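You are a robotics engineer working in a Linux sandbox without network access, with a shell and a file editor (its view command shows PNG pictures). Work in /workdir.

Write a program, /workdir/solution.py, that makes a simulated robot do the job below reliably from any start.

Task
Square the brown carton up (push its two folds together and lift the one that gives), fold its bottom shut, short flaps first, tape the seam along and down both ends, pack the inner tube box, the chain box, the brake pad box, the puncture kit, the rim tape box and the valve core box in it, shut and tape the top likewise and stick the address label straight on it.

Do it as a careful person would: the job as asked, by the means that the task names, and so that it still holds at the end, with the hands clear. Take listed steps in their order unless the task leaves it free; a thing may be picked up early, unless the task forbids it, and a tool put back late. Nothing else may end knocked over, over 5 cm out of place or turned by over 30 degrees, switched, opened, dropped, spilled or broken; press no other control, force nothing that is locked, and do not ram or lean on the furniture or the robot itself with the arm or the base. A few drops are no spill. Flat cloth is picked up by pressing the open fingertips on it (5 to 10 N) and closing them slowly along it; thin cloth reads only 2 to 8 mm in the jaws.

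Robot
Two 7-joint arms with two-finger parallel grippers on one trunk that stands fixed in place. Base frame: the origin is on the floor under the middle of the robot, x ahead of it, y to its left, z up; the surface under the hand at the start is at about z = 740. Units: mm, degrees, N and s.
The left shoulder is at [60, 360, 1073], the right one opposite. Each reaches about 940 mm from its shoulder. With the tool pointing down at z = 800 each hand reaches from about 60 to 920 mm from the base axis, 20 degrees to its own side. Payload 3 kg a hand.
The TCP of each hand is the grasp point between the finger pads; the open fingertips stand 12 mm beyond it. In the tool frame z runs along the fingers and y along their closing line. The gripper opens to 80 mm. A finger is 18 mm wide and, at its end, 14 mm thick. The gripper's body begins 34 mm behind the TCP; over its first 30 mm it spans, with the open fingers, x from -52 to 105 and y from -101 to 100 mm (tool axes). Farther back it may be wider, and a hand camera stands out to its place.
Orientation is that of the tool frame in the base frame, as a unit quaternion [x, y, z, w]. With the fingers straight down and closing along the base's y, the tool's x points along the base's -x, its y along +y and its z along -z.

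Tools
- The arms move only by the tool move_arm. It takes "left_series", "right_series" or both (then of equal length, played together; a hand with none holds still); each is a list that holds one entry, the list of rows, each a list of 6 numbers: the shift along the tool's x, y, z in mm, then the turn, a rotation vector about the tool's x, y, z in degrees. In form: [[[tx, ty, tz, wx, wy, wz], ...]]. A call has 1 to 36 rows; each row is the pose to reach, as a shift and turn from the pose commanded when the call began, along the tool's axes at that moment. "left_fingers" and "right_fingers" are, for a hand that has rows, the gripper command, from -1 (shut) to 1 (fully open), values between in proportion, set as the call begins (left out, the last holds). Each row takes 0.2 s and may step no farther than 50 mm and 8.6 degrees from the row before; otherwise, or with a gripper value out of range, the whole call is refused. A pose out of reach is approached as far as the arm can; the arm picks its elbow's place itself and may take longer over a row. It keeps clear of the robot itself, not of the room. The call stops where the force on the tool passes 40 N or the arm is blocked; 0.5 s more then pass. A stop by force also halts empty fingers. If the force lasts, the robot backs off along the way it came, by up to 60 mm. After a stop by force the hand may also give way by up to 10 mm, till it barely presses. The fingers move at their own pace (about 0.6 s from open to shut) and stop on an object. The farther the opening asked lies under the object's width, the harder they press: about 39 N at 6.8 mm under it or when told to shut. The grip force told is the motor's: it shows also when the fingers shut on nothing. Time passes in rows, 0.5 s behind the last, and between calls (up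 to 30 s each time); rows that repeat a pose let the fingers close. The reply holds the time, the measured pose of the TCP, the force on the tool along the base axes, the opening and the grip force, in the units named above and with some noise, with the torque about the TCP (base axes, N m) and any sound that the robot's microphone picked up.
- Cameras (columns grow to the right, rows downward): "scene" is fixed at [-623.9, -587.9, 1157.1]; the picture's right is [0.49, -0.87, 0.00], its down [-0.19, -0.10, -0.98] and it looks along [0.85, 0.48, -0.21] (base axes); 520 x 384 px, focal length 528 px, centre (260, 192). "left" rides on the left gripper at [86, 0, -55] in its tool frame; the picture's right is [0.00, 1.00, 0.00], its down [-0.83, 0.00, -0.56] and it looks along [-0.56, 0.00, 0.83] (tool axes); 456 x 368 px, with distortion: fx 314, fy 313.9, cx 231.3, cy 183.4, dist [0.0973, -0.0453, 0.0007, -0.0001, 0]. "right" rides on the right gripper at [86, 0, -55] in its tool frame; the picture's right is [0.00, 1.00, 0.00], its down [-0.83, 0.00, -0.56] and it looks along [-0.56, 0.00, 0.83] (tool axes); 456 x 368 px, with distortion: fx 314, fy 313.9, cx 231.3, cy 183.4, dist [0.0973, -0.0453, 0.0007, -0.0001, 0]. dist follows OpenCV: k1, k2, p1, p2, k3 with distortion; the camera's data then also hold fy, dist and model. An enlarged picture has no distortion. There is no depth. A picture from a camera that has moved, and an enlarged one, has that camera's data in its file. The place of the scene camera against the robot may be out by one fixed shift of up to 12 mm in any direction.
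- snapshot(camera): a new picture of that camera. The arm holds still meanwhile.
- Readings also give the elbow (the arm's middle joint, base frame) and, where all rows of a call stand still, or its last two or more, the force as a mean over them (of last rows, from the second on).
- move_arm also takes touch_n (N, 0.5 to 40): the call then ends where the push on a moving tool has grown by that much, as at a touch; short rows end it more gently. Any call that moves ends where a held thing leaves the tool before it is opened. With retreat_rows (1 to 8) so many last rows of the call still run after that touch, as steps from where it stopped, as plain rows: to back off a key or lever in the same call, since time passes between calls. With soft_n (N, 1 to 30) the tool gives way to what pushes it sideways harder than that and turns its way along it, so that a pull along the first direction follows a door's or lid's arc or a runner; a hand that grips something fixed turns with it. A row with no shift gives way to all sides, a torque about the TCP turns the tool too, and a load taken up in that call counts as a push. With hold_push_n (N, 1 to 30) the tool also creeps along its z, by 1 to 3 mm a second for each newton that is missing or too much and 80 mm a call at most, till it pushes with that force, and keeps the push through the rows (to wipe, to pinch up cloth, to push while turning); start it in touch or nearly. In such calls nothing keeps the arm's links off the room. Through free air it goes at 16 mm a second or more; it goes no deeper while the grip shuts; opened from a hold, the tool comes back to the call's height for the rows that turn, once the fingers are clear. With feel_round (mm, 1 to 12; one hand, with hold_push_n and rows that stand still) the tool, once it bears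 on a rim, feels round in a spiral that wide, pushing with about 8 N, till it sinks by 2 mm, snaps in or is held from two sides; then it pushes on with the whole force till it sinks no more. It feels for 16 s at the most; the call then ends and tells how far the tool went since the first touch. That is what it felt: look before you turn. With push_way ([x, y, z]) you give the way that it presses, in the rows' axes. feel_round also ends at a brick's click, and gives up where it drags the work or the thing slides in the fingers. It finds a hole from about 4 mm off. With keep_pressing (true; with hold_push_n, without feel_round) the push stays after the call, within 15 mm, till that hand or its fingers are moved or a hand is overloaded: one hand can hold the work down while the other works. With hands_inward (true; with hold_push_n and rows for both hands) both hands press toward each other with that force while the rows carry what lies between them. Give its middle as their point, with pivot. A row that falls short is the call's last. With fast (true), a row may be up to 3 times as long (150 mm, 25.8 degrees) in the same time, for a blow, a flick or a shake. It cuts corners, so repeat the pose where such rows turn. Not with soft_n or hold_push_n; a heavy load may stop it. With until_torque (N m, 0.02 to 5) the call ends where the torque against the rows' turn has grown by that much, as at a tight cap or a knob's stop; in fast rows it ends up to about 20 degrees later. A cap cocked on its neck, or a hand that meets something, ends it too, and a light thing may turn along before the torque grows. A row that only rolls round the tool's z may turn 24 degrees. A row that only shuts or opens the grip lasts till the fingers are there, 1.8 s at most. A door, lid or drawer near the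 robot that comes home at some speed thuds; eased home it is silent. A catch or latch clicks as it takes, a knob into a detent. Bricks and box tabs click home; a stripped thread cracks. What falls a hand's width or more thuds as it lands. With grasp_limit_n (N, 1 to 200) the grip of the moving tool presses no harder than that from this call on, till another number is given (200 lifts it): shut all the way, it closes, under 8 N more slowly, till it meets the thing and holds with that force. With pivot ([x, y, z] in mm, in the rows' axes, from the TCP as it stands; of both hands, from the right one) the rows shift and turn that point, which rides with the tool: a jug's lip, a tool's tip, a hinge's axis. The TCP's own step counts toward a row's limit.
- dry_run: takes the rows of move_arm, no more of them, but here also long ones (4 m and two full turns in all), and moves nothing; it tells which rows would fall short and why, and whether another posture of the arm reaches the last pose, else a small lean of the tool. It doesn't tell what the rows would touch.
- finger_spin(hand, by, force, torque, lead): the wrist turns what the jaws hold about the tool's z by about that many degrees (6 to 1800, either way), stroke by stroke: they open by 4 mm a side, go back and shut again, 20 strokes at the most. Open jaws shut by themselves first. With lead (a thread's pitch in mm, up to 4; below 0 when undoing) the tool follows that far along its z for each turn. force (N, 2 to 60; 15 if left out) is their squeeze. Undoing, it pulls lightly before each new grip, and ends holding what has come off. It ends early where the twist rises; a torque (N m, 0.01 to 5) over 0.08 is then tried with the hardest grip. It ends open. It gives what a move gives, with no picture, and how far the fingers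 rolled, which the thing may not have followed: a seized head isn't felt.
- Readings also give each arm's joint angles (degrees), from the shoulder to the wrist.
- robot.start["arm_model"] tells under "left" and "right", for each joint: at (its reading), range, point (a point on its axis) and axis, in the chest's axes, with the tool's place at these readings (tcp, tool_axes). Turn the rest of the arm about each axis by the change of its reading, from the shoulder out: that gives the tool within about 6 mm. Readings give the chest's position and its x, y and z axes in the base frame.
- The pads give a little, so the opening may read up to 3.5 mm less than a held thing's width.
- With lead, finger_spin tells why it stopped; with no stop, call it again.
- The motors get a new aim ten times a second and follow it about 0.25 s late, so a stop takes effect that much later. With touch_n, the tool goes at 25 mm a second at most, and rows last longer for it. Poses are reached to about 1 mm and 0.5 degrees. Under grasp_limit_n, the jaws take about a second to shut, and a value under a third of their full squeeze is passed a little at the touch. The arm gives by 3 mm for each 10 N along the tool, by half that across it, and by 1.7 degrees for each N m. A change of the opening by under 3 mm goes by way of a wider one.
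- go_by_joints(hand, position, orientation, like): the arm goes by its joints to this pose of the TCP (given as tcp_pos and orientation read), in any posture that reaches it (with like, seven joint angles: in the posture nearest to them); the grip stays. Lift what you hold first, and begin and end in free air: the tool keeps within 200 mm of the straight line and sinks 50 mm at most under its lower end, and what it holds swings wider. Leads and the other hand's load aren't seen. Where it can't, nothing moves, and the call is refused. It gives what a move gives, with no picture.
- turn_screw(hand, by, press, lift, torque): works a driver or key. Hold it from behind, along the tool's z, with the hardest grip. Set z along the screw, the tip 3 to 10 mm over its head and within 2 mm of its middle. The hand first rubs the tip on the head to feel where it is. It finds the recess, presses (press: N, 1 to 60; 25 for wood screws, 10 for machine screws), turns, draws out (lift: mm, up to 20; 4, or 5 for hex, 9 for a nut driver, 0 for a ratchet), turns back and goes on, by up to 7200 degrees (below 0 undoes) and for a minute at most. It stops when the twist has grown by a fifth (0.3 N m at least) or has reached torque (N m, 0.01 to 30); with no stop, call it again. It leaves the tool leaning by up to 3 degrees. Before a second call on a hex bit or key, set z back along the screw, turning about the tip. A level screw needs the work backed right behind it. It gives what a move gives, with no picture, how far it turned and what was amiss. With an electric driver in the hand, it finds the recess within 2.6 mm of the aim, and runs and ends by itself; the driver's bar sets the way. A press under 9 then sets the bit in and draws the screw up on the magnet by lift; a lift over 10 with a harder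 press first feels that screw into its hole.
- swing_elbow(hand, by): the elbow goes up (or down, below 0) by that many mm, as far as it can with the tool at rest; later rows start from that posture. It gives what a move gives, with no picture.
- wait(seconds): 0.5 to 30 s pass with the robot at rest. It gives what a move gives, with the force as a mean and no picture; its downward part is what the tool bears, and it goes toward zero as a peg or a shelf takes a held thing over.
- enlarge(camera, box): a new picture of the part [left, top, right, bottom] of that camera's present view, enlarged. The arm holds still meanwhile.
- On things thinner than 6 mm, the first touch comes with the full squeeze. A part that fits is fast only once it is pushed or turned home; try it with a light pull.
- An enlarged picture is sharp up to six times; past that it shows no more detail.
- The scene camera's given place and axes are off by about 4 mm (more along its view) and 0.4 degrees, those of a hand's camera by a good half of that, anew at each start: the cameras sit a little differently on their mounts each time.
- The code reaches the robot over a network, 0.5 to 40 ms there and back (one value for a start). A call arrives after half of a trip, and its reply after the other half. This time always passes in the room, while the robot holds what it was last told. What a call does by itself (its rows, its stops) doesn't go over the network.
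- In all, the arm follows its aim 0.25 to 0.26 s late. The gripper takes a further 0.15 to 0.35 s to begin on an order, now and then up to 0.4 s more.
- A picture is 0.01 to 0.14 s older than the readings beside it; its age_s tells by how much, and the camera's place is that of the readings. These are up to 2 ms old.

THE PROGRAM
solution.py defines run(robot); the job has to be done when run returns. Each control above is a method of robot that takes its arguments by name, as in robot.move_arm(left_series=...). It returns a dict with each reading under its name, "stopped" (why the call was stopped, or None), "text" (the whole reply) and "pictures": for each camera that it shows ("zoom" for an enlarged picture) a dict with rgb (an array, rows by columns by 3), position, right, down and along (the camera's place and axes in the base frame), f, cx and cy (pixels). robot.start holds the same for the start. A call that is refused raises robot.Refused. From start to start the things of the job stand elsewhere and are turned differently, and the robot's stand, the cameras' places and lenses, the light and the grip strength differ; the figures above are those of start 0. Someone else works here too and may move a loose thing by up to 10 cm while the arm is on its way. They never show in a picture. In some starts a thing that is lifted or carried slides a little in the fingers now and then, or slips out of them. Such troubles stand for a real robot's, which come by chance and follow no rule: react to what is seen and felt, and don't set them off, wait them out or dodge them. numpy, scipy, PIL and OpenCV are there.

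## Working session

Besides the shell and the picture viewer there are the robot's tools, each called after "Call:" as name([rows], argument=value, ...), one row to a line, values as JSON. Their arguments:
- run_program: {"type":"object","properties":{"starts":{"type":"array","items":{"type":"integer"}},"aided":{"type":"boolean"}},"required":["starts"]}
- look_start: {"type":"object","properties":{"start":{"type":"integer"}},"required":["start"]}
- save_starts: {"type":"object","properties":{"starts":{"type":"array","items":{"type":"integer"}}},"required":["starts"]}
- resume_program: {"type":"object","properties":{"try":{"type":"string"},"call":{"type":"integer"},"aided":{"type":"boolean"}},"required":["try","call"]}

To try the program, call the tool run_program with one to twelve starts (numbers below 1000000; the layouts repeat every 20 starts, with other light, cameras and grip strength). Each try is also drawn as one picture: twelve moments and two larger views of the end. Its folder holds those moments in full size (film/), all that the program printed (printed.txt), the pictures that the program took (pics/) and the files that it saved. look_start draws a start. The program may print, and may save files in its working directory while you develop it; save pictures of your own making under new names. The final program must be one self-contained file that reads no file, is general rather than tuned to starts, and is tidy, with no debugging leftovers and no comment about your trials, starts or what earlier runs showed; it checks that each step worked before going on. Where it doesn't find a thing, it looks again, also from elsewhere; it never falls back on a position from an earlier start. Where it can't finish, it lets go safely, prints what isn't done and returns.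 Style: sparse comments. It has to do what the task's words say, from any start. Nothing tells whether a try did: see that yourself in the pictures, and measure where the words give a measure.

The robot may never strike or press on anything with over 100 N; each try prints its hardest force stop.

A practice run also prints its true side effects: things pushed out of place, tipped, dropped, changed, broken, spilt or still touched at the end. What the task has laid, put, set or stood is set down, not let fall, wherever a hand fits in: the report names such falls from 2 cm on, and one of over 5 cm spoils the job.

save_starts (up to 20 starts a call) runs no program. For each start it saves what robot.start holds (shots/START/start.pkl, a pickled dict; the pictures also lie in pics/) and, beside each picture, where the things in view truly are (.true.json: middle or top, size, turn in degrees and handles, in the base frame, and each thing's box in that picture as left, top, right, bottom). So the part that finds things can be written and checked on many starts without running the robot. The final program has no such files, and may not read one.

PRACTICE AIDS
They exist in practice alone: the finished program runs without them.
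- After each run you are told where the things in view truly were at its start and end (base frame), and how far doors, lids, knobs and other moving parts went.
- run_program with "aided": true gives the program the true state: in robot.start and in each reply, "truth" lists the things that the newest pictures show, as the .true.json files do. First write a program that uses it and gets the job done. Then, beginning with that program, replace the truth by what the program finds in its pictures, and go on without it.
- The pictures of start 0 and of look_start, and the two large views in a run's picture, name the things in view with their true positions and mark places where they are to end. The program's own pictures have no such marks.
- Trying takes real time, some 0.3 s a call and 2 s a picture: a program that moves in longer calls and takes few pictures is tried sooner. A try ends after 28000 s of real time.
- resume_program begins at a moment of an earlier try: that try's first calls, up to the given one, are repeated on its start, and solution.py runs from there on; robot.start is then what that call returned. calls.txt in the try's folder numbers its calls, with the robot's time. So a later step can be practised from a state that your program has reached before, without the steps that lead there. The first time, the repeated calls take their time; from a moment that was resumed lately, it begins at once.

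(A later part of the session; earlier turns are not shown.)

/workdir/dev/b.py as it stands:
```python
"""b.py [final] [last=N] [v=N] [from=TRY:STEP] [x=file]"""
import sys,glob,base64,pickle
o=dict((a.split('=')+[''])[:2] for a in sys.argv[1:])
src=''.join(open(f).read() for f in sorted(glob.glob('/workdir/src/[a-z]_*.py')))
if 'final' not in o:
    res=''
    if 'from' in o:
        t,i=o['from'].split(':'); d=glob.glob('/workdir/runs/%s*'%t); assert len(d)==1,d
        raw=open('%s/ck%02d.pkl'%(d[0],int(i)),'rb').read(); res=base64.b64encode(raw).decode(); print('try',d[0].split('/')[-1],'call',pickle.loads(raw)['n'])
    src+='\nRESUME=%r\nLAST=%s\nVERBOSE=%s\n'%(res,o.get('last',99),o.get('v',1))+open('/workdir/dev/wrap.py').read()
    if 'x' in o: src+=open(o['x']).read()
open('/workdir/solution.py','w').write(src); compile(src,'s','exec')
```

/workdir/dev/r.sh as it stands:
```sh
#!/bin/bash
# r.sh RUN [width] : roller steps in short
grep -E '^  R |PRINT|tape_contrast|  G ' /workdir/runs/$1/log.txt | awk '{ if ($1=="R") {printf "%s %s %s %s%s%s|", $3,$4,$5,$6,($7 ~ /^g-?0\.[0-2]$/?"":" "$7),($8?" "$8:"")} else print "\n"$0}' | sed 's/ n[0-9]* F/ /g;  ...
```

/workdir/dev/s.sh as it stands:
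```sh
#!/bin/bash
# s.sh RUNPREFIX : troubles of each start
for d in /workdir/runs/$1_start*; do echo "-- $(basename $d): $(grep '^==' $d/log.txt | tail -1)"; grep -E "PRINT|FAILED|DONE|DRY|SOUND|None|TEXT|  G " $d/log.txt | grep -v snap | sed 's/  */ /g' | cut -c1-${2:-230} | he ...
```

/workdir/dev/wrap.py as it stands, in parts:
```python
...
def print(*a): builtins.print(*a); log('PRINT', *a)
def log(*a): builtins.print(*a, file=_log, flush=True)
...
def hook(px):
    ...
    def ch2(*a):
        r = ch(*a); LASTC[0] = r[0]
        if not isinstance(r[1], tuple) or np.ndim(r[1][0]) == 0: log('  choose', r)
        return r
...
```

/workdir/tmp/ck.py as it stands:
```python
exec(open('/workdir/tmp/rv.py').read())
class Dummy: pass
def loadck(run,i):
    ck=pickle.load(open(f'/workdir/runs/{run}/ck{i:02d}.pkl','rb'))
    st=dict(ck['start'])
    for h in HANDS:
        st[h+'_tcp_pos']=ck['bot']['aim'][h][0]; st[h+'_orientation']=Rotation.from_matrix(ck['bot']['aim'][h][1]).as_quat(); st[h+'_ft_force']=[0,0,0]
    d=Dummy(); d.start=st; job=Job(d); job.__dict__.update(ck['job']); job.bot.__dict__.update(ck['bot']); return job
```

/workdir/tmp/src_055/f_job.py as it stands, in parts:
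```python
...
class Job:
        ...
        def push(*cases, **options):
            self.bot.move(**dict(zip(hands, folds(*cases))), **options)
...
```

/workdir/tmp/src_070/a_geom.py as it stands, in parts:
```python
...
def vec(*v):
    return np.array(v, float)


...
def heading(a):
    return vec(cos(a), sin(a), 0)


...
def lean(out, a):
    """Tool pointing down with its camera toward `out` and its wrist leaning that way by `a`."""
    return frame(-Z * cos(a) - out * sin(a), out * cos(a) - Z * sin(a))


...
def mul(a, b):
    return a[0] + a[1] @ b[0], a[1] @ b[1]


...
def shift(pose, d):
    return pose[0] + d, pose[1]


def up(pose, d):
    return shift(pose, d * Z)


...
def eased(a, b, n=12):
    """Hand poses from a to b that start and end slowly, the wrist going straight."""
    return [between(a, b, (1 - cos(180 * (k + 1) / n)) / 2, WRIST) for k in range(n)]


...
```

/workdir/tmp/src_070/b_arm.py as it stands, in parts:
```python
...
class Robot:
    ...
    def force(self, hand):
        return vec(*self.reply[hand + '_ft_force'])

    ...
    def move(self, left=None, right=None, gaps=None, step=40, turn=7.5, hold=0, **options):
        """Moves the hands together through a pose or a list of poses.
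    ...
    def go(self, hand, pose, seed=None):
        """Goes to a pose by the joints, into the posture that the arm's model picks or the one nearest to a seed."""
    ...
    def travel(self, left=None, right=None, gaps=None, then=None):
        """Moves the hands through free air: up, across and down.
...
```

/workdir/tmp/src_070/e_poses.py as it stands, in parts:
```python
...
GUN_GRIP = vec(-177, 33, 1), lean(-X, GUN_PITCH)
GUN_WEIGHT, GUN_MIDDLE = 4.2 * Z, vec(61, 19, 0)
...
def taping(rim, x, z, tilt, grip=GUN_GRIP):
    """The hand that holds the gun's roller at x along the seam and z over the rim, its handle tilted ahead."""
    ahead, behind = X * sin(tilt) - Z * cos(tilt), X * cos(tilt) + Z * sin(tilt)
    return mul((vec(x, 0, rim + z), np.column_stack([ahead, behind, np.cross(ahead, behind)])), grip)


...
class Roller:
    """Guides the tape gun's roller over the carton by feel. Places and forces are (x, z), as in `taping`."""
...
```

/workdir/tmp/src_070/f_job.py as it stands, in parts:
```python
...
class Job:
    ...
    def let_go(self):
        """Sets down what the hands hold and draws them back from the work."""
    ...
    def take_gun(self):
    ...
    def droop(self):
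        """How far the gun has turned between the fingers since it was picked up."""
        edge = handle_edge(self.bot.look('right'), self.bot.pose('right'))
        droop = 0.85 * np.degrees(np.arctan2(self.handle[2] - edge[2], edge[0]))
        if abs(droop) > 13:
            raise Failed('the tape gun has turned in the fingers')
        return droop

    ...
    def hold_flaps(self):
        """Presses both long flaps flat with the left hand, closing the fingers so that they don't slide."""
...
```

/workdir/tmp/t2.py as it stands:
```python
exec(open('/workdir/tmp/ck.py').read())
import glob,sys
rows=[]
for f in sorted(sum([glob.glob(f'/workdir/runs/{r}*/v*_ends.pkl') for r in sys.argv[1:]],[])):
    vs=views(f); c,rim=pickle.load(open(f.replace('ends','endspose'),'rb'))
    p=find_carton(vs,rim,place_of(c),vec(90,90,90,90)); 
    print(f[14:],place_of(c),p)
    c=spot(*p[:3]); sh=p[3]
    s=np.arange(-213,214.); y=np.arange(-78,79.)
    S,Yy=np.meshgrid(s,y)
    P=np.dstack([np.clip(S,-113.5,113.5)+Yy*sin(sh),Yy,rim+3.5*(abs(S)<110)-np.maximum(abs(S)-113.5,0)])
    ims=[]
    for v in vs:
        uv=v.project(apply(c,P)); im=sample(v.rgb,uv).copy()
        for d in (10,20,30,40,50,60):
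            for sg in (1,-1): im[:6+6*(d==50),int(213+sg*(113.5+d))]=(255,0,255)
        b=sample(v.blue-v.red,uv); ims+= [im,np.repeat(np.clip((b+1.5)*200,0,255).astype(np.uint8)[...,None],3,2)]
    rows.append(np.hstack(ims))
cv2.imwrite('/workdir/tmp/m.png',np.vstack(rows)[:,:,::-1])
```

```bash
cd /workdir; dev/s.sh 070 260 12
```

```text
-- 070_start40: == 7 turn it upright (call 173, 297s)
 G droop 1.8 90 grip 23.9 [48.2 -5.1 -5.9]
FAILED ValueError('setting an array element with a sequence. The requested array has an inhomogeneous shape after 2 dimensions. The detected shape was (2, 3) + inhomogeneous part.') [('attempt', 1782), ('turn_over', 1649), ('plan', 1215), ('plan2', 1890), ('be
-- 070_start42: == 7 turn it upright (call 150, 253s)
 G droop 0.9 90 grip 40.9 [ 52.4 -3. -12. ]
FAILED ValueError('setting an array element with a sequence. The requested array has an inhomogeneous shape after 2 dimensions. The detected shape was (2, 3) + inhomogeneous part.') [('attempt', 1782), ('turn_over', 1649), ('plan', 1215), ('plan2', 1890), ('be
-- 070_start44: == 7 turn it upright (call 169, 291s)
 G droop 0.7 90 grip 37.8 [48.6 -0.8 -6.3]
FAILED ValueError('setting an array element with a sequence. The requested array has an inhomogeneous shape after 2 dimensions. The detected shape was (2, 3) + inhomogeneous part.') [('attempt', 1782), ('turn_over', 1649), ('plan', 1215), ('plan2', 1890), ('be
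-- 070_start45: == 7 turn it upright (call 163, 296s)
 G droop 2.3 90 grip 28.5 [ 53.7 -3.3 -12.8]
FAILED ValueError('setting an array element with a sequence. The requested array has an inhomogeneous shape after 2 dimensions. The detected shape was (2, 3) + inhomogeneous part.') [('attempt', 1782), ('turn_over', 1649), ('plan', 1215), ('plan2', 1890), ('be
-- 070_start48: == 7 turn it upright (call 150, 261s)
 G droop 1.2 90 grip 32.7 [ 54.2 -1.5 -13.4]
FAILED ValueError('setting an array element with a sequence. The requested array has an inhomogeneous shape after 2 dimensions. The detected shape was (2, 3) + inhomogeneous part.') [('attempt', 1782), ('turn_over', 1649), ('plan', 1215), ('plan2', 1890), ('be
-- 070_start52: == 6 tape the bottom (call 79, 155s)
PRINT tape the bottom: stopped in row 9 (right hand): the force on the tool passed its limit at 41 N (the readings are from after the stop); the commanded pose is now the measured one
PRINT tape the bottom: stopped in row 7 (left hand): the force on the tool passed its limit at 46 N (the readings are from after the stop); the commanded pose is now the measured one
PRINT tape the bottom: stopped in row 9 (right hand): the force on the tool passed its limit at 46 N (the readings are from after the stop); the commanded pose is now the measured one
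PRINT tape the bottom: stopped in row 10 (right hand): the force on the tool passed its limit at 40 N (the readings are from after the stop) (hand on the other arm); the commanded pose is now the measured one
PRINT tape the bottom: stopped in row 11 (left hand): the force on the tool passed its limit at 40 N (the readings are from after the stop); the commanded pose is now the measured one
FAILED Failed('stopped in row 11 (left hand): the force on the tool passed its limit at 40 N (the readings are from after the stop); the commanded pose is now the measured one') [('attempt', 1788), ('attempt', 1782), ('tape', 1617), ('lay_tape', 1572), ('move'
-- 070_start53: == 6 tape the bottom (call 68, 136s)
 G droop 5.8 95 grip 19.5 [ 51. -1.8 -10. ]
PRINT tape the bottom: the tape does not run along the seam and down both ends
 G droop 2.9 92 grip 20.2 [50.9 -1.8 -9.7]
PRINT tape the bottom: the tape does not run along the seam and down both ends
 G droop 5.1 95 grip 19.3 [50.5 -1.8 -9.4]
PRINT tape the bottom: the tape does not run along the seam and down both ends
 G droop 3.7 93 grip 20.1 [50.4 -1.6 -9.4]
PRINT tape the bottom: the tape does not run along the seam and down both ends
 G droop 4.2 94 grip 19.4 [50.7 -1.6 -9.8]
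PRINT tape the bottom: the tape does not run along the seam and down both ends
FAILED Failed('the tape does not run along the seam and down both ends') [('attempt', 1788), ('attempt', 1782), ('tape', 1621)]
-- 070_start54: == 2 stand it bottom up (call 39, 89s)
PRINT stand it bottom up: stopped in row 4 (right hand): the force on the tool passed its limit at 58 N (the readings are from after the stop); the commanded pose is now the measured one
 52 find_carton None C[405.0, 36.0, 742.0] y-66.0 t0 bbf=0.2 btf=0.2 bw=149.2 ltf=1 lw=30.8 rbf=0.6 rw=30.8 2.2s
 55 find_carton None C[405.0, 36.0, 742.0] y-66.0 t0 bbf=0.2 btf=0.2 bw=149.2 ltf=1 lw=30.8 rbf=0.6 rw=30.8 1.7s
 58 find_carton None C[405.0, 36.0, 742.0] y-66.0 t0 bbf=0.2 btf=0.2 bw=149.2 ltf=1 lw=30.8 rtf=-0 rw=30.8 2.0s
PRINT stand it bottom up: the carton is not to be seen
 63 find_carton None C[405.0, 36.0, 742.0] y-66.0 t0 bbf=0.2 btf=0.2 bw=149.2 ltf=1 lw=30.8 rbf=0.6 rw=30.8 1.9s
 66 find_carton None C[405.0, 36.0, 742.0] y-66.0 t0 bbf=0.2 btf=0.2 bw=149.2 ltf=1 lw=30.8 rbf=0.6 rw=30.8 1.4s
 69 find_carton None C[405.0, 36.0, 742.0] y-66.0 t0 bbf=0.2 btf=0.2 bw=149.2 lbf=0 ltf=1 lw=30.8 rtf=-0 rw=30.8 2.0s
PRINT stand it bottom up: the carton is not to be seen
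 74 find_carton None C[405.0, 36.0, 742.0] y-66.0 t0 bbf=0.2 btf=0.2 bw=149.2 ltf=1 lw=30.8 rbf=0.6 rw=30.8 2.2s
 77 find_carton None C[405.0, 36.0, 742.0] y-66.0 t0 bbf=0.2 btf=0.2 bw=149.2 ltf=1 lw=30.8 rbf=0.6 rw=30.8 2.0s
 80 find_carton None C[405.0, 36.0, 742.0] y-66.0 t0 bbf=0.2 btf=0.2 bw=149.2 lbf=0 ltf=1 lw=30.8 rw=30.8 1.5s
```

```bash
cd /workdir; grep FAILED runs/070_start40/log.txt | cut -c200-; sed -i "s/if not isinstance(r\[1\], tuple) or np.ndim(r\[1\]\[0\]) == 0:/if not isinstance(r[1], tuple) or isinstance(r[1][0], (int, float)):/" dev/wrap.py; dev/r.sh 070_start53 2200; python3 tmp/t2.py 070_start53
```

```text
), ('turn_over', 1649), ('plan', 1215), ('plan2', 1890), ('best_place', 1209), ('ch2', 1912), ('choose', 209), ('troubles', 1208), ('in_the_way', 1648), ('<genexpr>', 1648), ('ch2', 1913), ('ndim', 3559)]
  G droop 5.8 95 grip 19.5 [ 51.   -1.8 -10. ]
150,30 0.0,0.0|142,-43 -0.1,0.7|131,-43 0.3,1.1|128,-43 -0.0,-0.0|125,-43 1.1,-1.6|122,-43 3.3,0.0|120,-43 3.7,0.0 g0.5|119,-43 3.6,0.2 g0.6|118,-34 3.4,0.2 g0.5|117,-25 3.4,0.2 g0.6|117,-16 3.2,0.8 g0.6|116,-7 3.6,0.0 g0.6|115,-3 3.5,0.6 g0.6|114,1 3.7,-0.2 g1.0|115,5 2.4,1.0 g1.0|114,9 1.7,1.7 g0.9|111,12 1.9,2.0 g0.8 ~|108,15 2.0,3.3 g0.8|105,17 3.4,5.0 g0.8|102,19 -0.0,0.0 g0.3|98,18 0.3,1.4 g0.3|89,16 0.5,5.3 g0.3 ~|80,15 0.8,8.2 g0.3|40,15 0.5,6.5 g0.3 ~|-0,15 t10 0.7,10.0 g0.3 ~|-35,15 t25 0.5,3.4 g0.3 ~|-65,13 t42 0.1,4.7 g0.5 ~|-90,12 0.3,3.4 g0.3 ~|-95,10 0.3,5.8 g0.4|-100,11 -0.3,5.7 g0.4 ~|-105,10 0.9,5.0 g0.5|-110,10 0.5,4.4 g0.5|-115,9 -0.3,6.6 g0.5|-120,10 -1.8,1.9|-123,6 -3.1,2.7|-126,1 -1.5,-0.1 ~|-136,-2 -0.6,0.5|-136,-22 0.2,-0.4|-127,-22 -3.8,1.5|-126,-22 -1.8,-0.8 ~|-123,-22 -3.1,0.6 g0.8|-123,-30 -1.3,0.0 g0.8|-121,-38 -2.8,0.1 g0.9|-122,-46 -1.5,-0.7 g1.0 ~|-119,-54 -3.2,0.5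 g1.4|-123,-62 0.3,-0.2 g1.4|-120,-62 t48 -1.6,0.3 g1.4|-117,-62 t44 -6.0,5.3 g1.4|-121,-62 t40 -6.3,8.2 g1.6|-125,-62 t36 -4.6,5.4 g1.6|-130,-62 t32 -5.6,8.8 g1.9|-136,-62 t28 -3.7,7.0 g1.9|-142,-62 t24 -2.7,7.1 g1.9|-148,-62 t20 -2.0,7.6 g1.9|-173,-62 t20 -0.4,0.1 g0.9|-165,83 t20 -0.1,0.2 SNAP|
  158 tape_contrast -0.00
PRINT tape the bottom: the tape does not run along the seam and down both ends
  166 tape_contrast 0.01
  G droop 2.9 92 grip 20.2 [50.9 -1.8 -9.7]
150,30 0.3,-0.1|142,-43 -0.1,0.1|131,-43 0.2,0.3|128,-43 0.0,-0.4|125,-43 0.9,-0.0|122,-43 2.9,-0.5|119,-43 3.5,-0.2|117,-43 3.5,-0.4 g0.5|116,-43 3.5,0.2 g0.5|115,-43 3.7,0.9 g0.7|115,-34 3.3,0.5 g0.6|115,-25 3.5,1.3 g0.6|114,-16 3.7,0.1 g0.6|114,-7 3.0,0.7 g0.7|112,-3 3.5,-0.5 g0.8|113,1 3.3,-0.0 g0.8|113,5 3.1,1.2 g0.8|111,9 1.8,2.2 g0.8|108,11 2.1,4.0 g0.8 ~|105,13 4.2,3.0 g0.9|103,16 1.8,2.5 g0.9|100,19 0.0,0.0|96,18 0.2,0.6|87,16 0.9,6.2 ~|78,15 0.7,7.1|40,15 0.8,10.0 ~|0,15 t10 0.8,6.7 ~|-35,15 t25 -0.1,8.1 ~|-65,15 t42 -0.3,5.3 ~|-90,13 -0.1,5.4 ~|-95,13 0.2,5.7|-100,13 0.5,5.3 ~|-105,13 -0.3,5.5|-110,12 -0.8,6.9|-115,12 -0.6,6.5|-120,12 -0.5,0.2|-123,7 -2.3,3.0|-126,4 -0.1,0.0|-136,1 -0.4,0.2|-136,-19 0.0,-0.2|-127,-19 -2.4,0.9|-125,-19 -3.1,0.9 ~|-123,-19 -2.3,0.0 g0.7|-123,-27 -2.8,0.5 g0.5|-122,-35 -3.6,1.0 g0.5 ~|-121,-43 -4.2,1.3 g0.7|-121,-51 -2.0,-0.0 g0.7|-121,-59 -3.1,0.5 g0.8|-122,-59 t48 -1.6,0.3 g0.8|-119,-59 t44 -3.9,3.4 g0.9|-120,-59 t40 -6.8,7.6 g0.9|-122,-59 t36 -6.8,8.6 g1.4|-125,-59 t32 -7.0,10.9 g1.9|-131,-59 t28 -4.1,7.2 g1.6|-136,-59 t24 -4.1,10.6 g2.0|-142,-59 t20 -3.7,12.6 g2.0|-167,-59 t20 -0.0,-0.4 g0.5|-165,83 t20 -0.1,0.5 SNAP|
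  258 tape_contrast -0.01
PRINT tape the bottom: the tape does not run along the seam and down both ends
  266 tape_contrast 0.00
  G droop 5.1 95 grip 19.3 [50.5 -1.8 -9.4]
150,30 -0.1,-0.3|142,-43 -0.1,-0.3|131,-43 -0.0,-0.1|128,-43 0.2,0.6|125,-43 1.2,-0.7|122,-43 3.0,0.3|119,-43 3.4,-0.2|117,-43 3.5,0.8 g0.4|116,-43 3.6,-0.9 g0.5|115,-43 3.7,-0.2 g0.7|115,-34 2.9,-0.4 g0.7|115,-25 2.9,-0.3 g0.7|115,-16 3.3,0.2 g0.7|115,-7 3.4,-0.1 g0.7|114,-3 3.6,0.0 g0.7|114,1 3.7,0.3 g0.8|113,5 3.5,2.5 g0.8 ~|111,8 2.5,3.8 g0.8|108,10 3.1,2.7 g0.8|105,13 3.9,3.0 g0.8|102,17 0.4,3.1|98,17 -0.0,0.2|89,15 0.6,5.8 ~|80,14 1.0,9.2|71,14 0.5,6.6 ~|40,14 0.7,9.7 ~|0,15 t10 0.4,8.7 ~|-35,15 t25 -0.1,8.7 ~|-65,15 t42 0.2,2.6 ~|-90,13 -0.3,5.4 ~|-95,12 0.2,5.8|-100,12 0.1,5.4 ~|-105,12 -0.2,6.3|-110,12 -0.2,5.8|-115,12 -0.8,6.1|-120,11 -2.3,2.0|-123,7 -3.4,1.9|-125,2 -1.0,-0.8|-135,-0 -0.4,0.2|-135,-20 0.2,-0.2|-126,-20 -3.1,0.9 ~|-124,-20 -3.1,1.0|-122,-20 -2.5,0.2 g0.8|-123,-28 -2.8,0.8 g0.8|-123,-36 -2.0,0.6 g0.8|-124,-44 -0.1,-0.7 g0.8|-121,-52 -3.0,0.5 g0.9|-122,-60 -2.3,0.7 g0.9|-123,-60 t48 -0.1,-0.8 g0.9|-120,-60 t44 -4.1,2.9 g1.0|-121,-60 t40 -5.9,6.1 g1.1|-123,-60 t36 -6.3,8.3 g1.2|-126,-60 t32 -6.5,10.7 g1.3|-129,-60 t28 -5.9,11.5 g1.7|-134,-60 t24 -5.8,14.9 g1.8|-159,-60 t24 0.1,0.5 g1.0|-165,83 t20 0.0,-1.1 SNAP|
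  357 tape_contrast 0.01
PRINT tape the bottom: the tape does not run along the seam and down both ends
  365 tape_contrast 0.00
  G droop 3.7 93 grip 20.1 [50.4 -1.6 -9.4]
150,30 0.2,0.7|142,-43 0.1,0.3|131,-43 0.3,0.9|128,-43 0.2,-0.3|125,-43 -0.2,-0.8|122,-43 2.3,0.7|119,-43 3.3,0.4|117,-43 3.5,-0.1|115,-43 3.5,0.5 g0.5|114,-43 3.5,-0.8 g0.5|113,-43 3.6,-0.2 g0.8|113,-34 3.3,0.3 g0.8|114,-25 2.5,0.1 g0.8|114,-16 2.4,0.4 g0.8|115,-7 2.2,1.0 g0.8|113,-3 2.6,0.5 g0.8|112,1 3.5,0.6 g0.8|112,5 3.4,2.0 g0.9 ~|110,8 2.8,2.6 g0.9|107,12 2.5,1.8 g0.8|105,15 2.1,3.0 g0.8|102,17 -0.0,0.7|98,16 0.5,5.7|89,15 0.9,7.9 ~|80,15 0.7,7.0|71,15 0.9,7.5 ~|40,15 0.8,7.7 ~|-0,15 t10 1.0,10.3 ~|-35,16 t25 0.4,5.4 ~|-65,14 t42 0.4,3.1 ~|-90,11 -0.9,5.8 g0.3 ~|-95,11 0.4,5.2 g0.3|-100,11 0.1,5.1 g0.3 ~|-105,10 0.0,6.1 g0.3|-110,11 0.1,5.4 g0.4|-115,10 0.3,5.6 g0.4|-120,10 -2.9,6.9 g0.4|-125,9 -0.7,0.8|-126,4 -4.0,2.4 ~|-136,-1 -0.6,0.6|-136,-21 0.1,-0.0|-127,-21 -3.9,1.4 ~|-126,-21 -3.4,0.6|-124,-21 -2.9,0.2 g0.5|-123,-21 -3.2,0.5 g0.6|-123,-29 -3.0,0.4 g0.8|-123,-37 -3.1,0.8 g0.8|-124,-45 -2.7,1.1 g0.7 ~|-124,-53 -2.9,0.6 g0.7|-124,-61 -2.0,0.5 g0.7|-122,-61 t48 -1.9,-0.1 g0.8|-120,-61 t44 -3.2,2.3 g0.9|-121,-61 t40 -6.0,6.2 g1.5|-125,-61 t36 -5.9,7.6 g1.1|-127,-61 t32 -7.6,13.2 g1.6|-152,-61 t32 -0.2,0.1 g1.6|-165,83 t20 -0.0,-0.4 SNAP|
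  456 tape_contrast 0.04
PRINT tape the bottom: the tape does not run along the seam and down both ends
  464 tape_contrast 0.00
  G droop 4.2 94 grip 19.4 [50.7 -1.6 -9.8]
150,30 0.0,0.3|142,-43 -0.3,0.1|131,-43 0.3,0.2|128,-43 -0.2,-0.2|125,-43 0.3,-0.3|122,-43 2.3,-0.5|119,-43 3.3,-0.7|117,-43 3.5,0.1 g0.3|115,-43 3.5,-0.4|113,-43 3.6,-1.6 g0.4|111,-43 3.8,0.1 g0.5|110,-43 3.4,-0.5 g0.5|109,-43 3.6,-0.8 g0.8|110,-34 2.9,-0.5 g0.8|110,-25 2.9,0.4 g0.8|111,-16 2.0,-0.4 g0.8|111,-7 1.6,-0.2 g0.8|108,-3 3.6,0.9 g0.8|107,1 3.7,0.2 g0.9|108,5 3.2,0.4 g0.9|108,9 2.1,1.6 g0.9|105,13 2.2,3.9 g0.8 ~|102,15 3.8,3.2 g0.8|99,18 3.5,3.6 g0.8|96,20 -0.0,0.1|92,19 0.1,2.0|83,18 0.7,6.1 ~|74,17 0.8,7.9|40,17 0.7,9.3 ~|0,17 t10 0.7,7.2 ~|-35,17 t25 -0.1,6.1 ~|-65,16 t42 -0.1,3.3 ~|-90,13 -0.6,5.4 ~|-95,13 -0.0,5.7|-100,13 0.4,5.6 ~|-105,13 0.6,4.7|-110,12 0.1,6.3|-115,13 0.5,4.8|-120,12 -4.1,3.5 g-0.3|-124,10 0.4,-0.2 g-0.3|-125,5 -6.8,9.4 g-0.3|-135,1 0.1,-0.1 g-0.3|-135,-19 0.0,-0.3 g-0.3|-126,-19 -3.7,1.2|-125,-19 -3.3,0.5 g0.3 ~|-123,-19 -2.9,0.5 g0.4|-122,-19 -3.3,0.7 g0.7|-122,-27 -2.9,0.4 g0.7|-122,-35 -1.4,-0.2 g0.9|-119,-43 -3.3,1.0 g1.1|-121,-51 -0.9,0.3 g1.1|-118,-59 -4.1,1.1 g1.0|-120,-59 t48 -0.2,0.2 g1.0|-117,-59 t44 -6.8,7.5 g1.3|-120,-59 t40 -5.9,7.3 g1.4|-123,-59 t36 -6.5,8.2 g1.5|-127,-59 t32 -7.2,11.6 g1.5|-152,-59 t32 -0.1,0.5 g1.5|-165,83 t20 0.1,-0.6 SNAP|
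  557 tape_contrast 0.00
PRINT tape the bottom: the tape does not run along the seam and down both ends
070_start53/v158_ends.pkl [493.  104.6  23.8] [492.3 106.9  23.9   2.5  91.   89.9  94.5  88. ]
070_start53/v166_ends.pkl [494.  106.   24.8] [492.3 106.9  23.9   2.5  91.1  89.9  94.5  87.4]
070_start53/v258_ends.pkl [494.  106.   24.8] [494.  107.9  24.6   2.3  91.2  90.2  94.6  87.7]
070_start53/v266_ends.pkl [495.7 106.5  25.5] [493.8 108.   24.6   2.5  91.1  89.8  94.3  87.3]
070_start53/v357_ends.pkl [495.7 106.5  25.5] [495.1 108.4  25.    2.4  91.   89.5  94.2  86.9]
070_start53/v365_ends.pkl [497.  107.5  25.8] [495.1 108.5  25.    2.9  91.   89.4  93.9  86.6]
070_start53/v456_ends.pkl [497.  107.5  25.8] [498.  110.1  25.7   3.   90.   90.   87.3  86.6]
070_start53/v464_ends.pkl [499.7 108.6  26.5] [497.7 109.8  25.8   2.7  91.   89.7  93.   86.6]
070_start53/v557_ends.pkl [499.7 108.6  26.5] [499.6 110.5  26.1   2.7  90.   90.   87.1  86.8]
```

View /workdir/tmp/m.png

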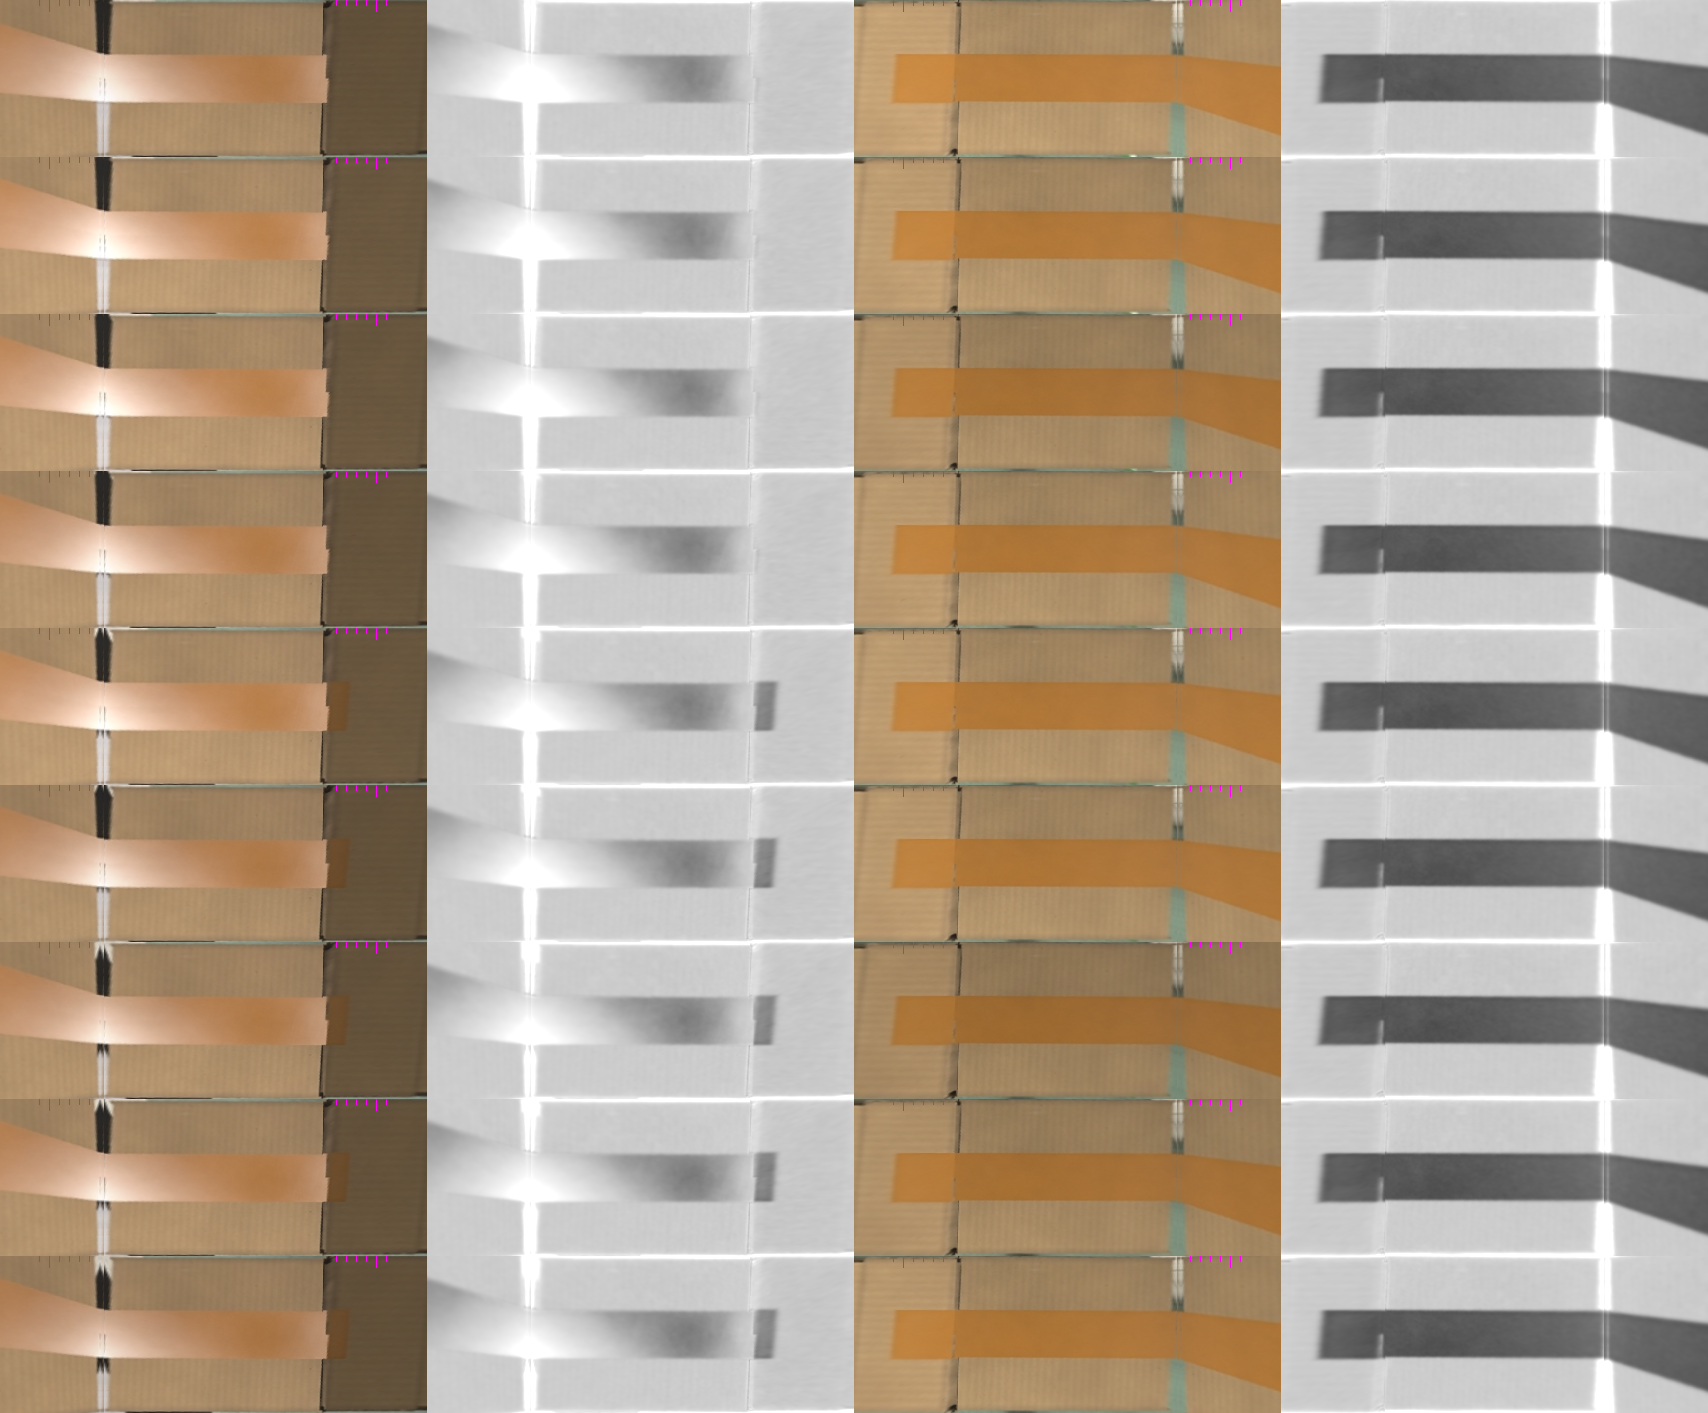

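```bash
cd /workdir; sed -n 105,193p src/d_things.py; python3 -c "
import cv2,numpy as np,glob
fs=sorted(glob.glob('runs/069_start28/pics/*right.png'))[:5]
print(fs)
ims=[cv2.resize(cv2.imread(f),None,fx=1.6,fy=1.6,interpolation=cv2.INTER_CUBIC) for f in fs[1:5]]
cv2.imwrite('tmp/m.png',np.vstack([np.hstack(ims[:2]),np.hstack(ims[2:])]))"
```

```text
def find_tube(views, near):
    """The place and shear of the squared carton lying on its side, or None."""
    _, p = find(views, lambda v: v.card, lambda q: tube_model((*q, 0)), near[2] + np.arange(-24, 25, 6.), near, 130)[0]
    p, share = fit([(v, v.card, tube_model) for v in views], (*p, 0), (15, 15, 10, 15))
    return p if share > 0.5 else None


def find_carton(views, rim, near, flaps):
    """The standing carton's p for carton_model, or None; a flap that does not show keeps its given angle."""
    model = carton_model(rim)
    merit = 0
    for shear in (0, 24, -24):
        more, q = find(views, lambda v: v.card, lambda q: model((*q, shear, *flaps)), near[2] + np.arange(-24, 25, 6.), near, 130)[0]
        if more > merit + 0.1 or not shear:
            merit, p = more, vec(*q, shear, *flaps)
        if merit > 0.7:
            break
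    sights = [(v, v.card, model) for v in views]
    gains = [(v, (v.card - 0.5) * v.valid) for v in views]

    def cover(q):
        return sum(gain[v.mask(model(q)) > 0].sum() for v, gain in gains)

    def refine(q):
        for _ in range(2):
            for k, expected in enumerate(flaps, 4):
                trials = [np.r_[q[:k], a, q[k + 1:]] for a in (expected, *range(-90, 91, 9))]
                q = max(trials, key=lambda trial: cover(trial) - 3 * abs(trial[k] - expected))
            q, share = fit(sights, q, (15, 15, 10, 4, 10, 10, 10, 10), (10, 7, 5, 4, 3, 3))
        return q, share
    guesses = [p] if np.linalg.norm(p[:2] - near[:2]) < 8 else [p, vec(*near, 0, *flaps)]
    p, share = max(map(refine, guesses), key=lambda pair: cover(pair[0]))
    return p if share > 0.5 else None


def find_gun(views, near=None):
    merit, p = find(views, red_score, gun_model, np.arange(-180, 180, 6.), near, 400 if near is None else 260)[0]
    return p if merit > 0.5 else None


def handle_edge(view, tool):
    """A point, in the tool's frame, on the upper edge of the held gun's handle; its width tells its distance."""
    points, middle = [], int(view.K[0, 2])
    for row in range(180 - 6 * GUN_PITCH, 231 - 6 * GUN_PITCH, 5):
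        red = view.hues['red'][row] > 0.5
        a, b = middle - np.argmin(red[middle::-1]), middle + np.argmin(red[middle:])
        ray = view.axes @ np.linalg.solve(view.K, ((a + b) / 2, row, 1))
        points.append(view.eye + ray * view.K[0, 0] * 22 / max(b - a - 1, 1))
    return apply(inv(tool), np.median(points, 0))


def find_label(views, near=None, z=LABEL_Z):
    radius = 330 if near is None else 100
    merit, p = find(views, lambda v: v.white, rigid(LABEL, z=z), np.arange(-90, 90, 8.), near, radius, count=2)[0]
    return vec(*p[:2], wrap(p[2], 180)) if merit > 0.6 else None


def find_leaflet(views, near):
    """The place of the foot of the slanting leaflet behind the work, or None."""
    hits = [search(v, (v.thing + v.grey) / 2, leaflet_model, near, np.arange(-25, 26, 5.), 200, 25)[0] for v in views]
    fits = [fit([(v, v.thing, leaflet_model) for v in views], (x, y, yaw + turn), (40, 60, 10), (24, 18, 12, 8, 5))
            for contrast, x, y, yaw in sorted(hits)[-3:] for turn in (-7, 0, 7) if contrast > 0.15]
    p, share = max(fits, key=lambda pair: pair[1], default=(None, 0))
    return p if share > 0.3 else None


def find_edge(views):
    """How far ahead the bench begins."""
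    xs, begins = np.arange(100., 600, 2), []
    for view in views:
        mat = (1 - view.thing) * view.valid
        for y in view.eye[1] + np.arange(-150, 151, 30):
            line = sample(mat, view.project(block(xs, (y,), (TABLE,)))[None])[0] > 0.7
            runs = np.flatnonzero(np.convolve(line, np.ones(8), 'valid') == 8)
            begins += list(xs[runs[:1]])
    return np.percentile(begins, 20)



def tape_contrast(views, carton, rim):
    """How much more orange than the card the middle is, at the worst place on the seam and the two ends."""
    def contrast(view, xs, zs):
        parts = [view.values(view.red - view.blue, apply(carton, block(xs, ys, zs)))
                 for ys in ((7, 10), (-7, -10), (-50, -42, 42, 50))]
        plus, minus, card = (np.median(part) if len(part) else np.inf for part in parts)
        return min(plus, minus) - card if max(plus, minus) < np.inf else 0
    tops = [max(contrast(view, (x - 4, x, x + 4), (rim + 3.5,)) for view in views) for x in range(-90, 91, 30)]
    ends = [contrast(view, (side * 113.5,), rim - vec(25, 28, 31)) for view, side in zip(views, (1, -1))]
    return min(tops + ends)
['runs/069_start28/pics/095_right.png', 'runs/069_start28/pics/098_right.png', 'runs/069_start28/pics/100_right.png', 'runs/069_start28/pics/105_right.png', 'runs/069_start28/pics/118_right.png']
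```

View /workdir/tmp/m.png

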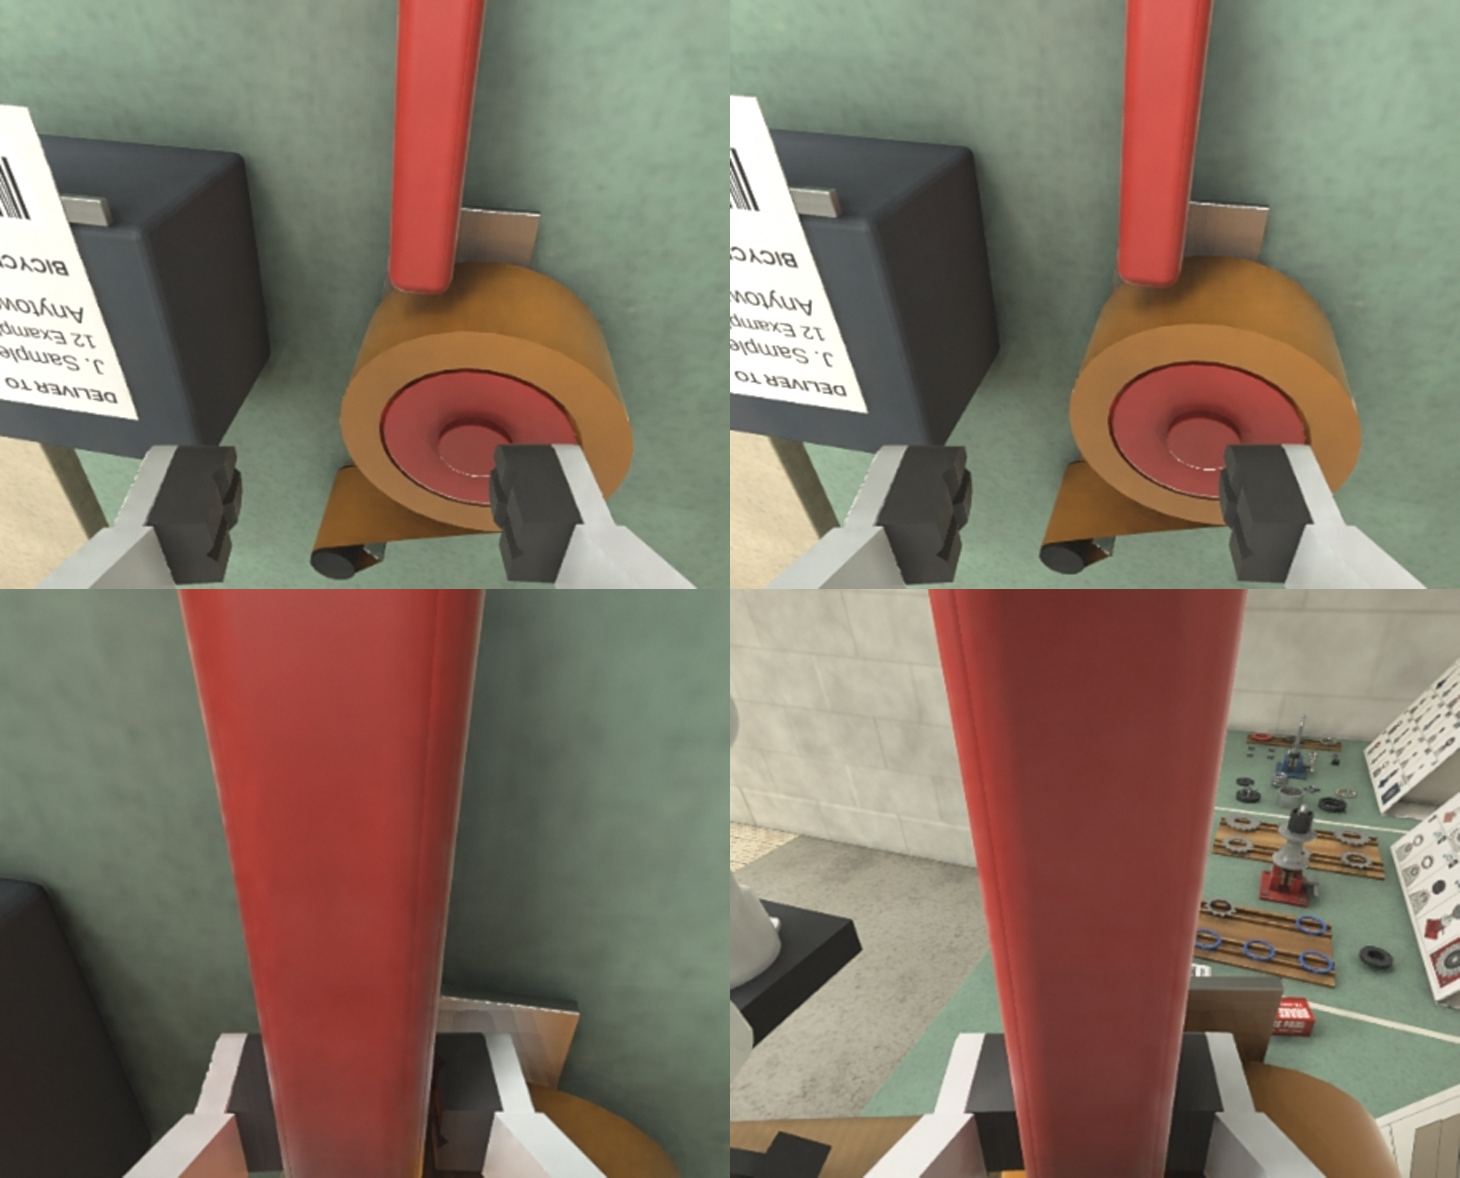

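```bash
cd /workdir; cat > dev/x3.py <<'EOF'
def experiment(job, px):
    global GUN_GRIP, GUN_PITCH, GUN_MIDDLE
    bot = job.bot
    for gx, pitch, nudge in ((-167, 0, 1), (-177, 12, 0), (-169, 10, 1), (-177, 22, 0)):
        log('PRINT variant', gx, pitch, nudge)
        GUN_PITCH = pitch; GUN_GRIP = vec(gx, 33, 1), lean(-X, pitch); taping.__defaults__ = (GUN_GRIP,); GUN_MIDDLE = vec(-116 - gx, 19, 0)
        def pick(what, hand, grasp, width, opening):
            ahead = heading(job.gun[2])
            g0 = shift(grasp, -10 * ahead * nudge)
            bot.travel(**{hand: up(g0, 45)}, gaps=opening)
            bot.move(**{hand: g0}, step=8, touch_n=9)
            if nudge:
                bot.move(gaps={hand: 30}, hold=2)
                for d in (-6, -4, -2, 0, 2, 4):
                    bot.move(**{hand: shift(grasp, d * ahead)}, step=3, hold=2)
                    log('  G nudge', d, round(bot.force(hand) @ ahead, 1))
            bot.move(gaps={hand: 0}, hold=5)
            job.held[hand] = grasp, opening
        job.pick = pick
        try:
            job.take_gun(); job.hold_flaps()
            rim, carton = job.rim, job.carton
            bot.move(right=eased(bot.aim['right'], mul(carton, shift(taping(rim, 140, 63, 0), -70 * Y)), 20))
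            roller = Roller(bot, carton, rim, job.droop())
            roller.go(150, 30, 0, step=25); roller.go(142, -43, 0, step=25)
            for x in (131, *range(126, 103, -2)):
                roller.go(x, -43, 0)
                if roller.push[0] > 6.5: break
            log('  G q', np.round(bot.reply['right_joint angles']))
            roller.go(150, -43, 0); roller.go(150, 63, 0, step=25); job.droop()
        except Failed as e:
            log('PRINT', e)
        job.let_go()
EOF
python3 dev/b.py from=070_start53:6 x=dev/x3.py
```

```text
try 070_start53 call 68
```

Call:
resume_program(try="070_start53", call=68, aided=true)

```text
start 53: the program ran to its end; ended at 426 s after 182 calls; force stops 0; side effects: none; picture: runs/071_start53/film.png
truly, at the start (base frame, mm): brown carton middle [525.0, 167.0, 742.0], turned -70.0 degrees; inner tube box middle [465.0, 456.0, 761.0], turned 90.0 degrees; brown carton inside top [483.0, 152.0, 818.0], turned -70.0 degrees; chain box middle [368.0, 450.0, 754.0], turned 26.0 degrees; brake pad box middle [662.0, 454.0, 755.0], turned 1.0 degrees; puncture kit middle [693.0, 346.0, 751.0], turned -44.0 degrees; rim tape box middle [501.0, 345.0, 752.0], turned -154.0 degrees; valve core box middle [562.0, 467.0, 752.0], turned 43.0 degrees; address label middle [435.0, -353.0, 815.0], turned -100.0 degrees; sprocket spacer middle [603.0, 555.0, 755.0], turned -90.0 degrees; twelve-tooth sprocket middle [613.0, 640.0, 756.0], turned -90.0 degrees; brown carton back bottom flap middle [494.0, -4.0, 751.0], turned to 0.0 degrees (shut 90.0, open 0.0); brown carton front bottom flap middle [442.0, 137.0, 742.0], turned to 0.0 degrees (shut 90.0, open 0.0); brown carton left bottom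 flap middle [433.0, 171.0, 748.0], turned to 0.0 degrees (shut 90.0, open 0.0); sprocket spacer middle [678.0, 555.0, 755.0], turned -90.0 degrees; brown carton right bottom flap middle [509.0, -36.0, 744.0], turned to -0.0 degrees (shut 90.0, open 0.0)
truly, at the end (base frame, mm): brown carton middle [463.0, 177.0, 866.0], turned -156.0 degrees; inner tube box middle [465.0, 456.0, 761.0], turned 90.0 degrees; chain box middle [368.0, 450.0, 754.0], turned 26.0 degrees; brake pad box middle [662.0, 454.0, 755.0], turned 1.0 degrees; puncture kit middle [693.0, 346.0, 751.0], turned -44.0 degrees; rim tape box middle [501.0, 345.0, 752.0], turned -154.0 degrees; valve core box middle [562.0, 467.0, 752.0], turned 43.0 degrees; address label middle [435.0, -353.0, 815.0], turned -100.0 degrees; red tape gun middle [564.0, -208.0, 769.0], turned 4.0 degrees; label feeder middle [460.0, -358.0, 777.0], turned -100.0 degrees; brown carton front bottom flap middle [476.0, 149.0, 940.0], turned to 53.3 degrees (shut 90.0, open 0.0); brown carton back wall middle [521.0, 34.0, 866.0], turned to 92.6 degrees (shut 90.0, open 0.0); brown carton back top flap middle [520.0, 35.0, 778.0], turned to 1.4 degrees (shut 90.0, open 0.0); brown carton right bottom flap middle [425.0, 73.0, 913.0], turned to 89.8 degrees (shut 90.0, open 0.0); brown carton right wall middle [390.0, 59.0, 866.0], turned to 87.4 degrees (shut 90.0, open 0.0); brown carton left wall middle [594.0, 151.0, 866.0], turned to 87.4 degrees (shut 90.0, open 0.0)
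truly, parts that move: brown carton back bottom flap turns from 90 (shut) to 0 (open) degrees: 0 at the start, 0 to 90.3 on the way, 53.3 at the end; brown carton front bottom flap turns from 90 (shut) to 0 (open) degrees: 0 at the start, 0 to 90.3 on the way, 53.3 at the end; brown carton left bottom flap turns from 90 (shut) to 0 (open) degrees: 0 at the start, 0 to 164.8 on the way, 89.8 at the end; brown carton right bottom flap turns from 90 (shut) to 0 (open) degrees: -0 at the start, -0 to 165.7 on the way, 89.8 at the end; brown carton left wall turns from 90 (shut) to 0 (open) degrees: 2 at the start, 2 to 133.9 on the way, 87.4 at the end; brown carton left top flap turns from 90 (shut) to 0 (open) degrees: 0 at the start, 0 to 0.3 on the way, 0.3 at the end; brown carton front top flap turns from 90 (shut) to 0 (open) degrees: 0 at the start, 0 to 1.8 on the way, 1.8 at the end; brown carton back wall turns from 90 (shut) to 0 (open) degrees: 178 at the start, 46.1 to 178 on the way, 92.6 at the end
```

```bash
cd /workdir; dev/r.sh 071_start53 | tr '\n' ' ' | sed 's/PRINT/\nPRINT/g; s/  G nudge//g'; tail -3 runs/071_start53/log.txt | cut -c1-300
```

```text
PRINT variant -167 0 1  -6 0.6  -4 -0.2  -2 -0.1  0 -0.7  2 -0.4  4 0.6   G droop 2.4 92 grip 20.0 [50.9 -0.9 -9.8] 150,30 -0.0,0.2|142,-43 0.2,1.3|131,-43 0.2,1.0|126,-43 0.4,-0.0|124,-43 2.6,0.7|122,-43 3.1,0.5|120,-43 3.2,-0.3|118,-43 3.4,0.9|116,-43 3.4,-0.2|114,-43 3.6,-0.6 g0.4|112,-43 3.6,-1.3 g0.6 ~|110,-43 4.1,0.1 g0.7|108,-43 4.2,-0.1 g0.9|106,-43 4.2,-0.5 g1.2|104,-43 4.5,-0.4 g1.3|   G q [20. 46. 12. 78. 83. 80. 56.] 150,-43 0.2,0.4 g-0.3|150,63 -0.4,-1.0 g-0.3 SNAP|   G droop 3.5 91 grip 20.3 [50.9 -0.9 -9.8] 
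PRINT variant -177 12 0 
PRINT the tape gun has turned in the fingers 
PRINT variant -169 10 1  -6 -0.1  -4 0.4  -2 0.2  0 0.9  2 0.2  4 -0.7   G droop 3.2 92 grip 20.3 [ 69.   -2.3 -21.7] 150,30 -0.1,0.3|142,-43 -0.3,-0.3|131,-43 -0.0,0.3|126,-43 0.0,0.1|124,-43 1.1,-0.7|122,-43 2.6,-0.3|120,-43 3.1,-0.5|118,-43 3.3,-0.6 g0.4|116,-43 3.9,-0.4 ~|114,-43 4.5,-0.1 g0.3|112,-43 4.2,0.1 g0.7|110,-43 4.5,0.5 g0.6|108,-43 4.9,0.1 g0.7|106,-43 4.7,-0.1 g1.3|104,-43 4.8,-0.2 g1.5|   G q [ 9. 45. 30. 79. 64. 67. 63.] 150,-43 -0.1,-0.0|150,63 0.0,0.1 SNAP|   G droop 0.3 87 grip 20.5 [ 69.   -2.3 -21.7] 
PRINT variant -177 22 0   G droop -0.2 88 grip 20.1 [ 78.6  -5.9 -29.3] 150,30 0.1,0.2|142,-43 -0.2,0.6|131,-43 -0.1,-0.2|126,-43 0.1,0.1|124,-43 0.6,-0.7|122,-43 2.8,-0.3|120,-43 3.0,-0.6|118,-43 3.8,0.3|116,-43 4.0,0.9|114,-43 3.8,1.1 g0.4 ~|112,-43 3.9,-0.0 g0.7|110,-43 3.9,-0.2 g1.0|108,-43 4.2,0.6 g1.2|106,-43 4.1,-0.3 g1.4|104,-43 4.3,0.9 g1.1|   G q [ 1. 47. 43. 80. 45. 59. 73.] 150,-43 -0.0,0.0|150,63 -0.2,-0.9 SNAP| 
PRINT the tape gun has turned in the fingers     248 move 423s l [ 492  270 1136] F[-0.2 -0.1  0. ] g41 [15, -21, -3, 132, 0, 69, -79] r [ 522 -219  784] F[-0.7 -0.4 -3.6] g22 T[ 2 25 -5] [-19, 28, 35, 137, -97, 33, 94] stopped in row 11 (right hand): the force on the tool changed by as much as was asked; the commanded pose now lies on the row
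    249 move 424s r [ 522 -218  784] F[ 0.8  0.2 -0.7] g55  
    250 move 426s r [ 522 -218  894] F[ 0.8  1.3 -0.4] g55  
```

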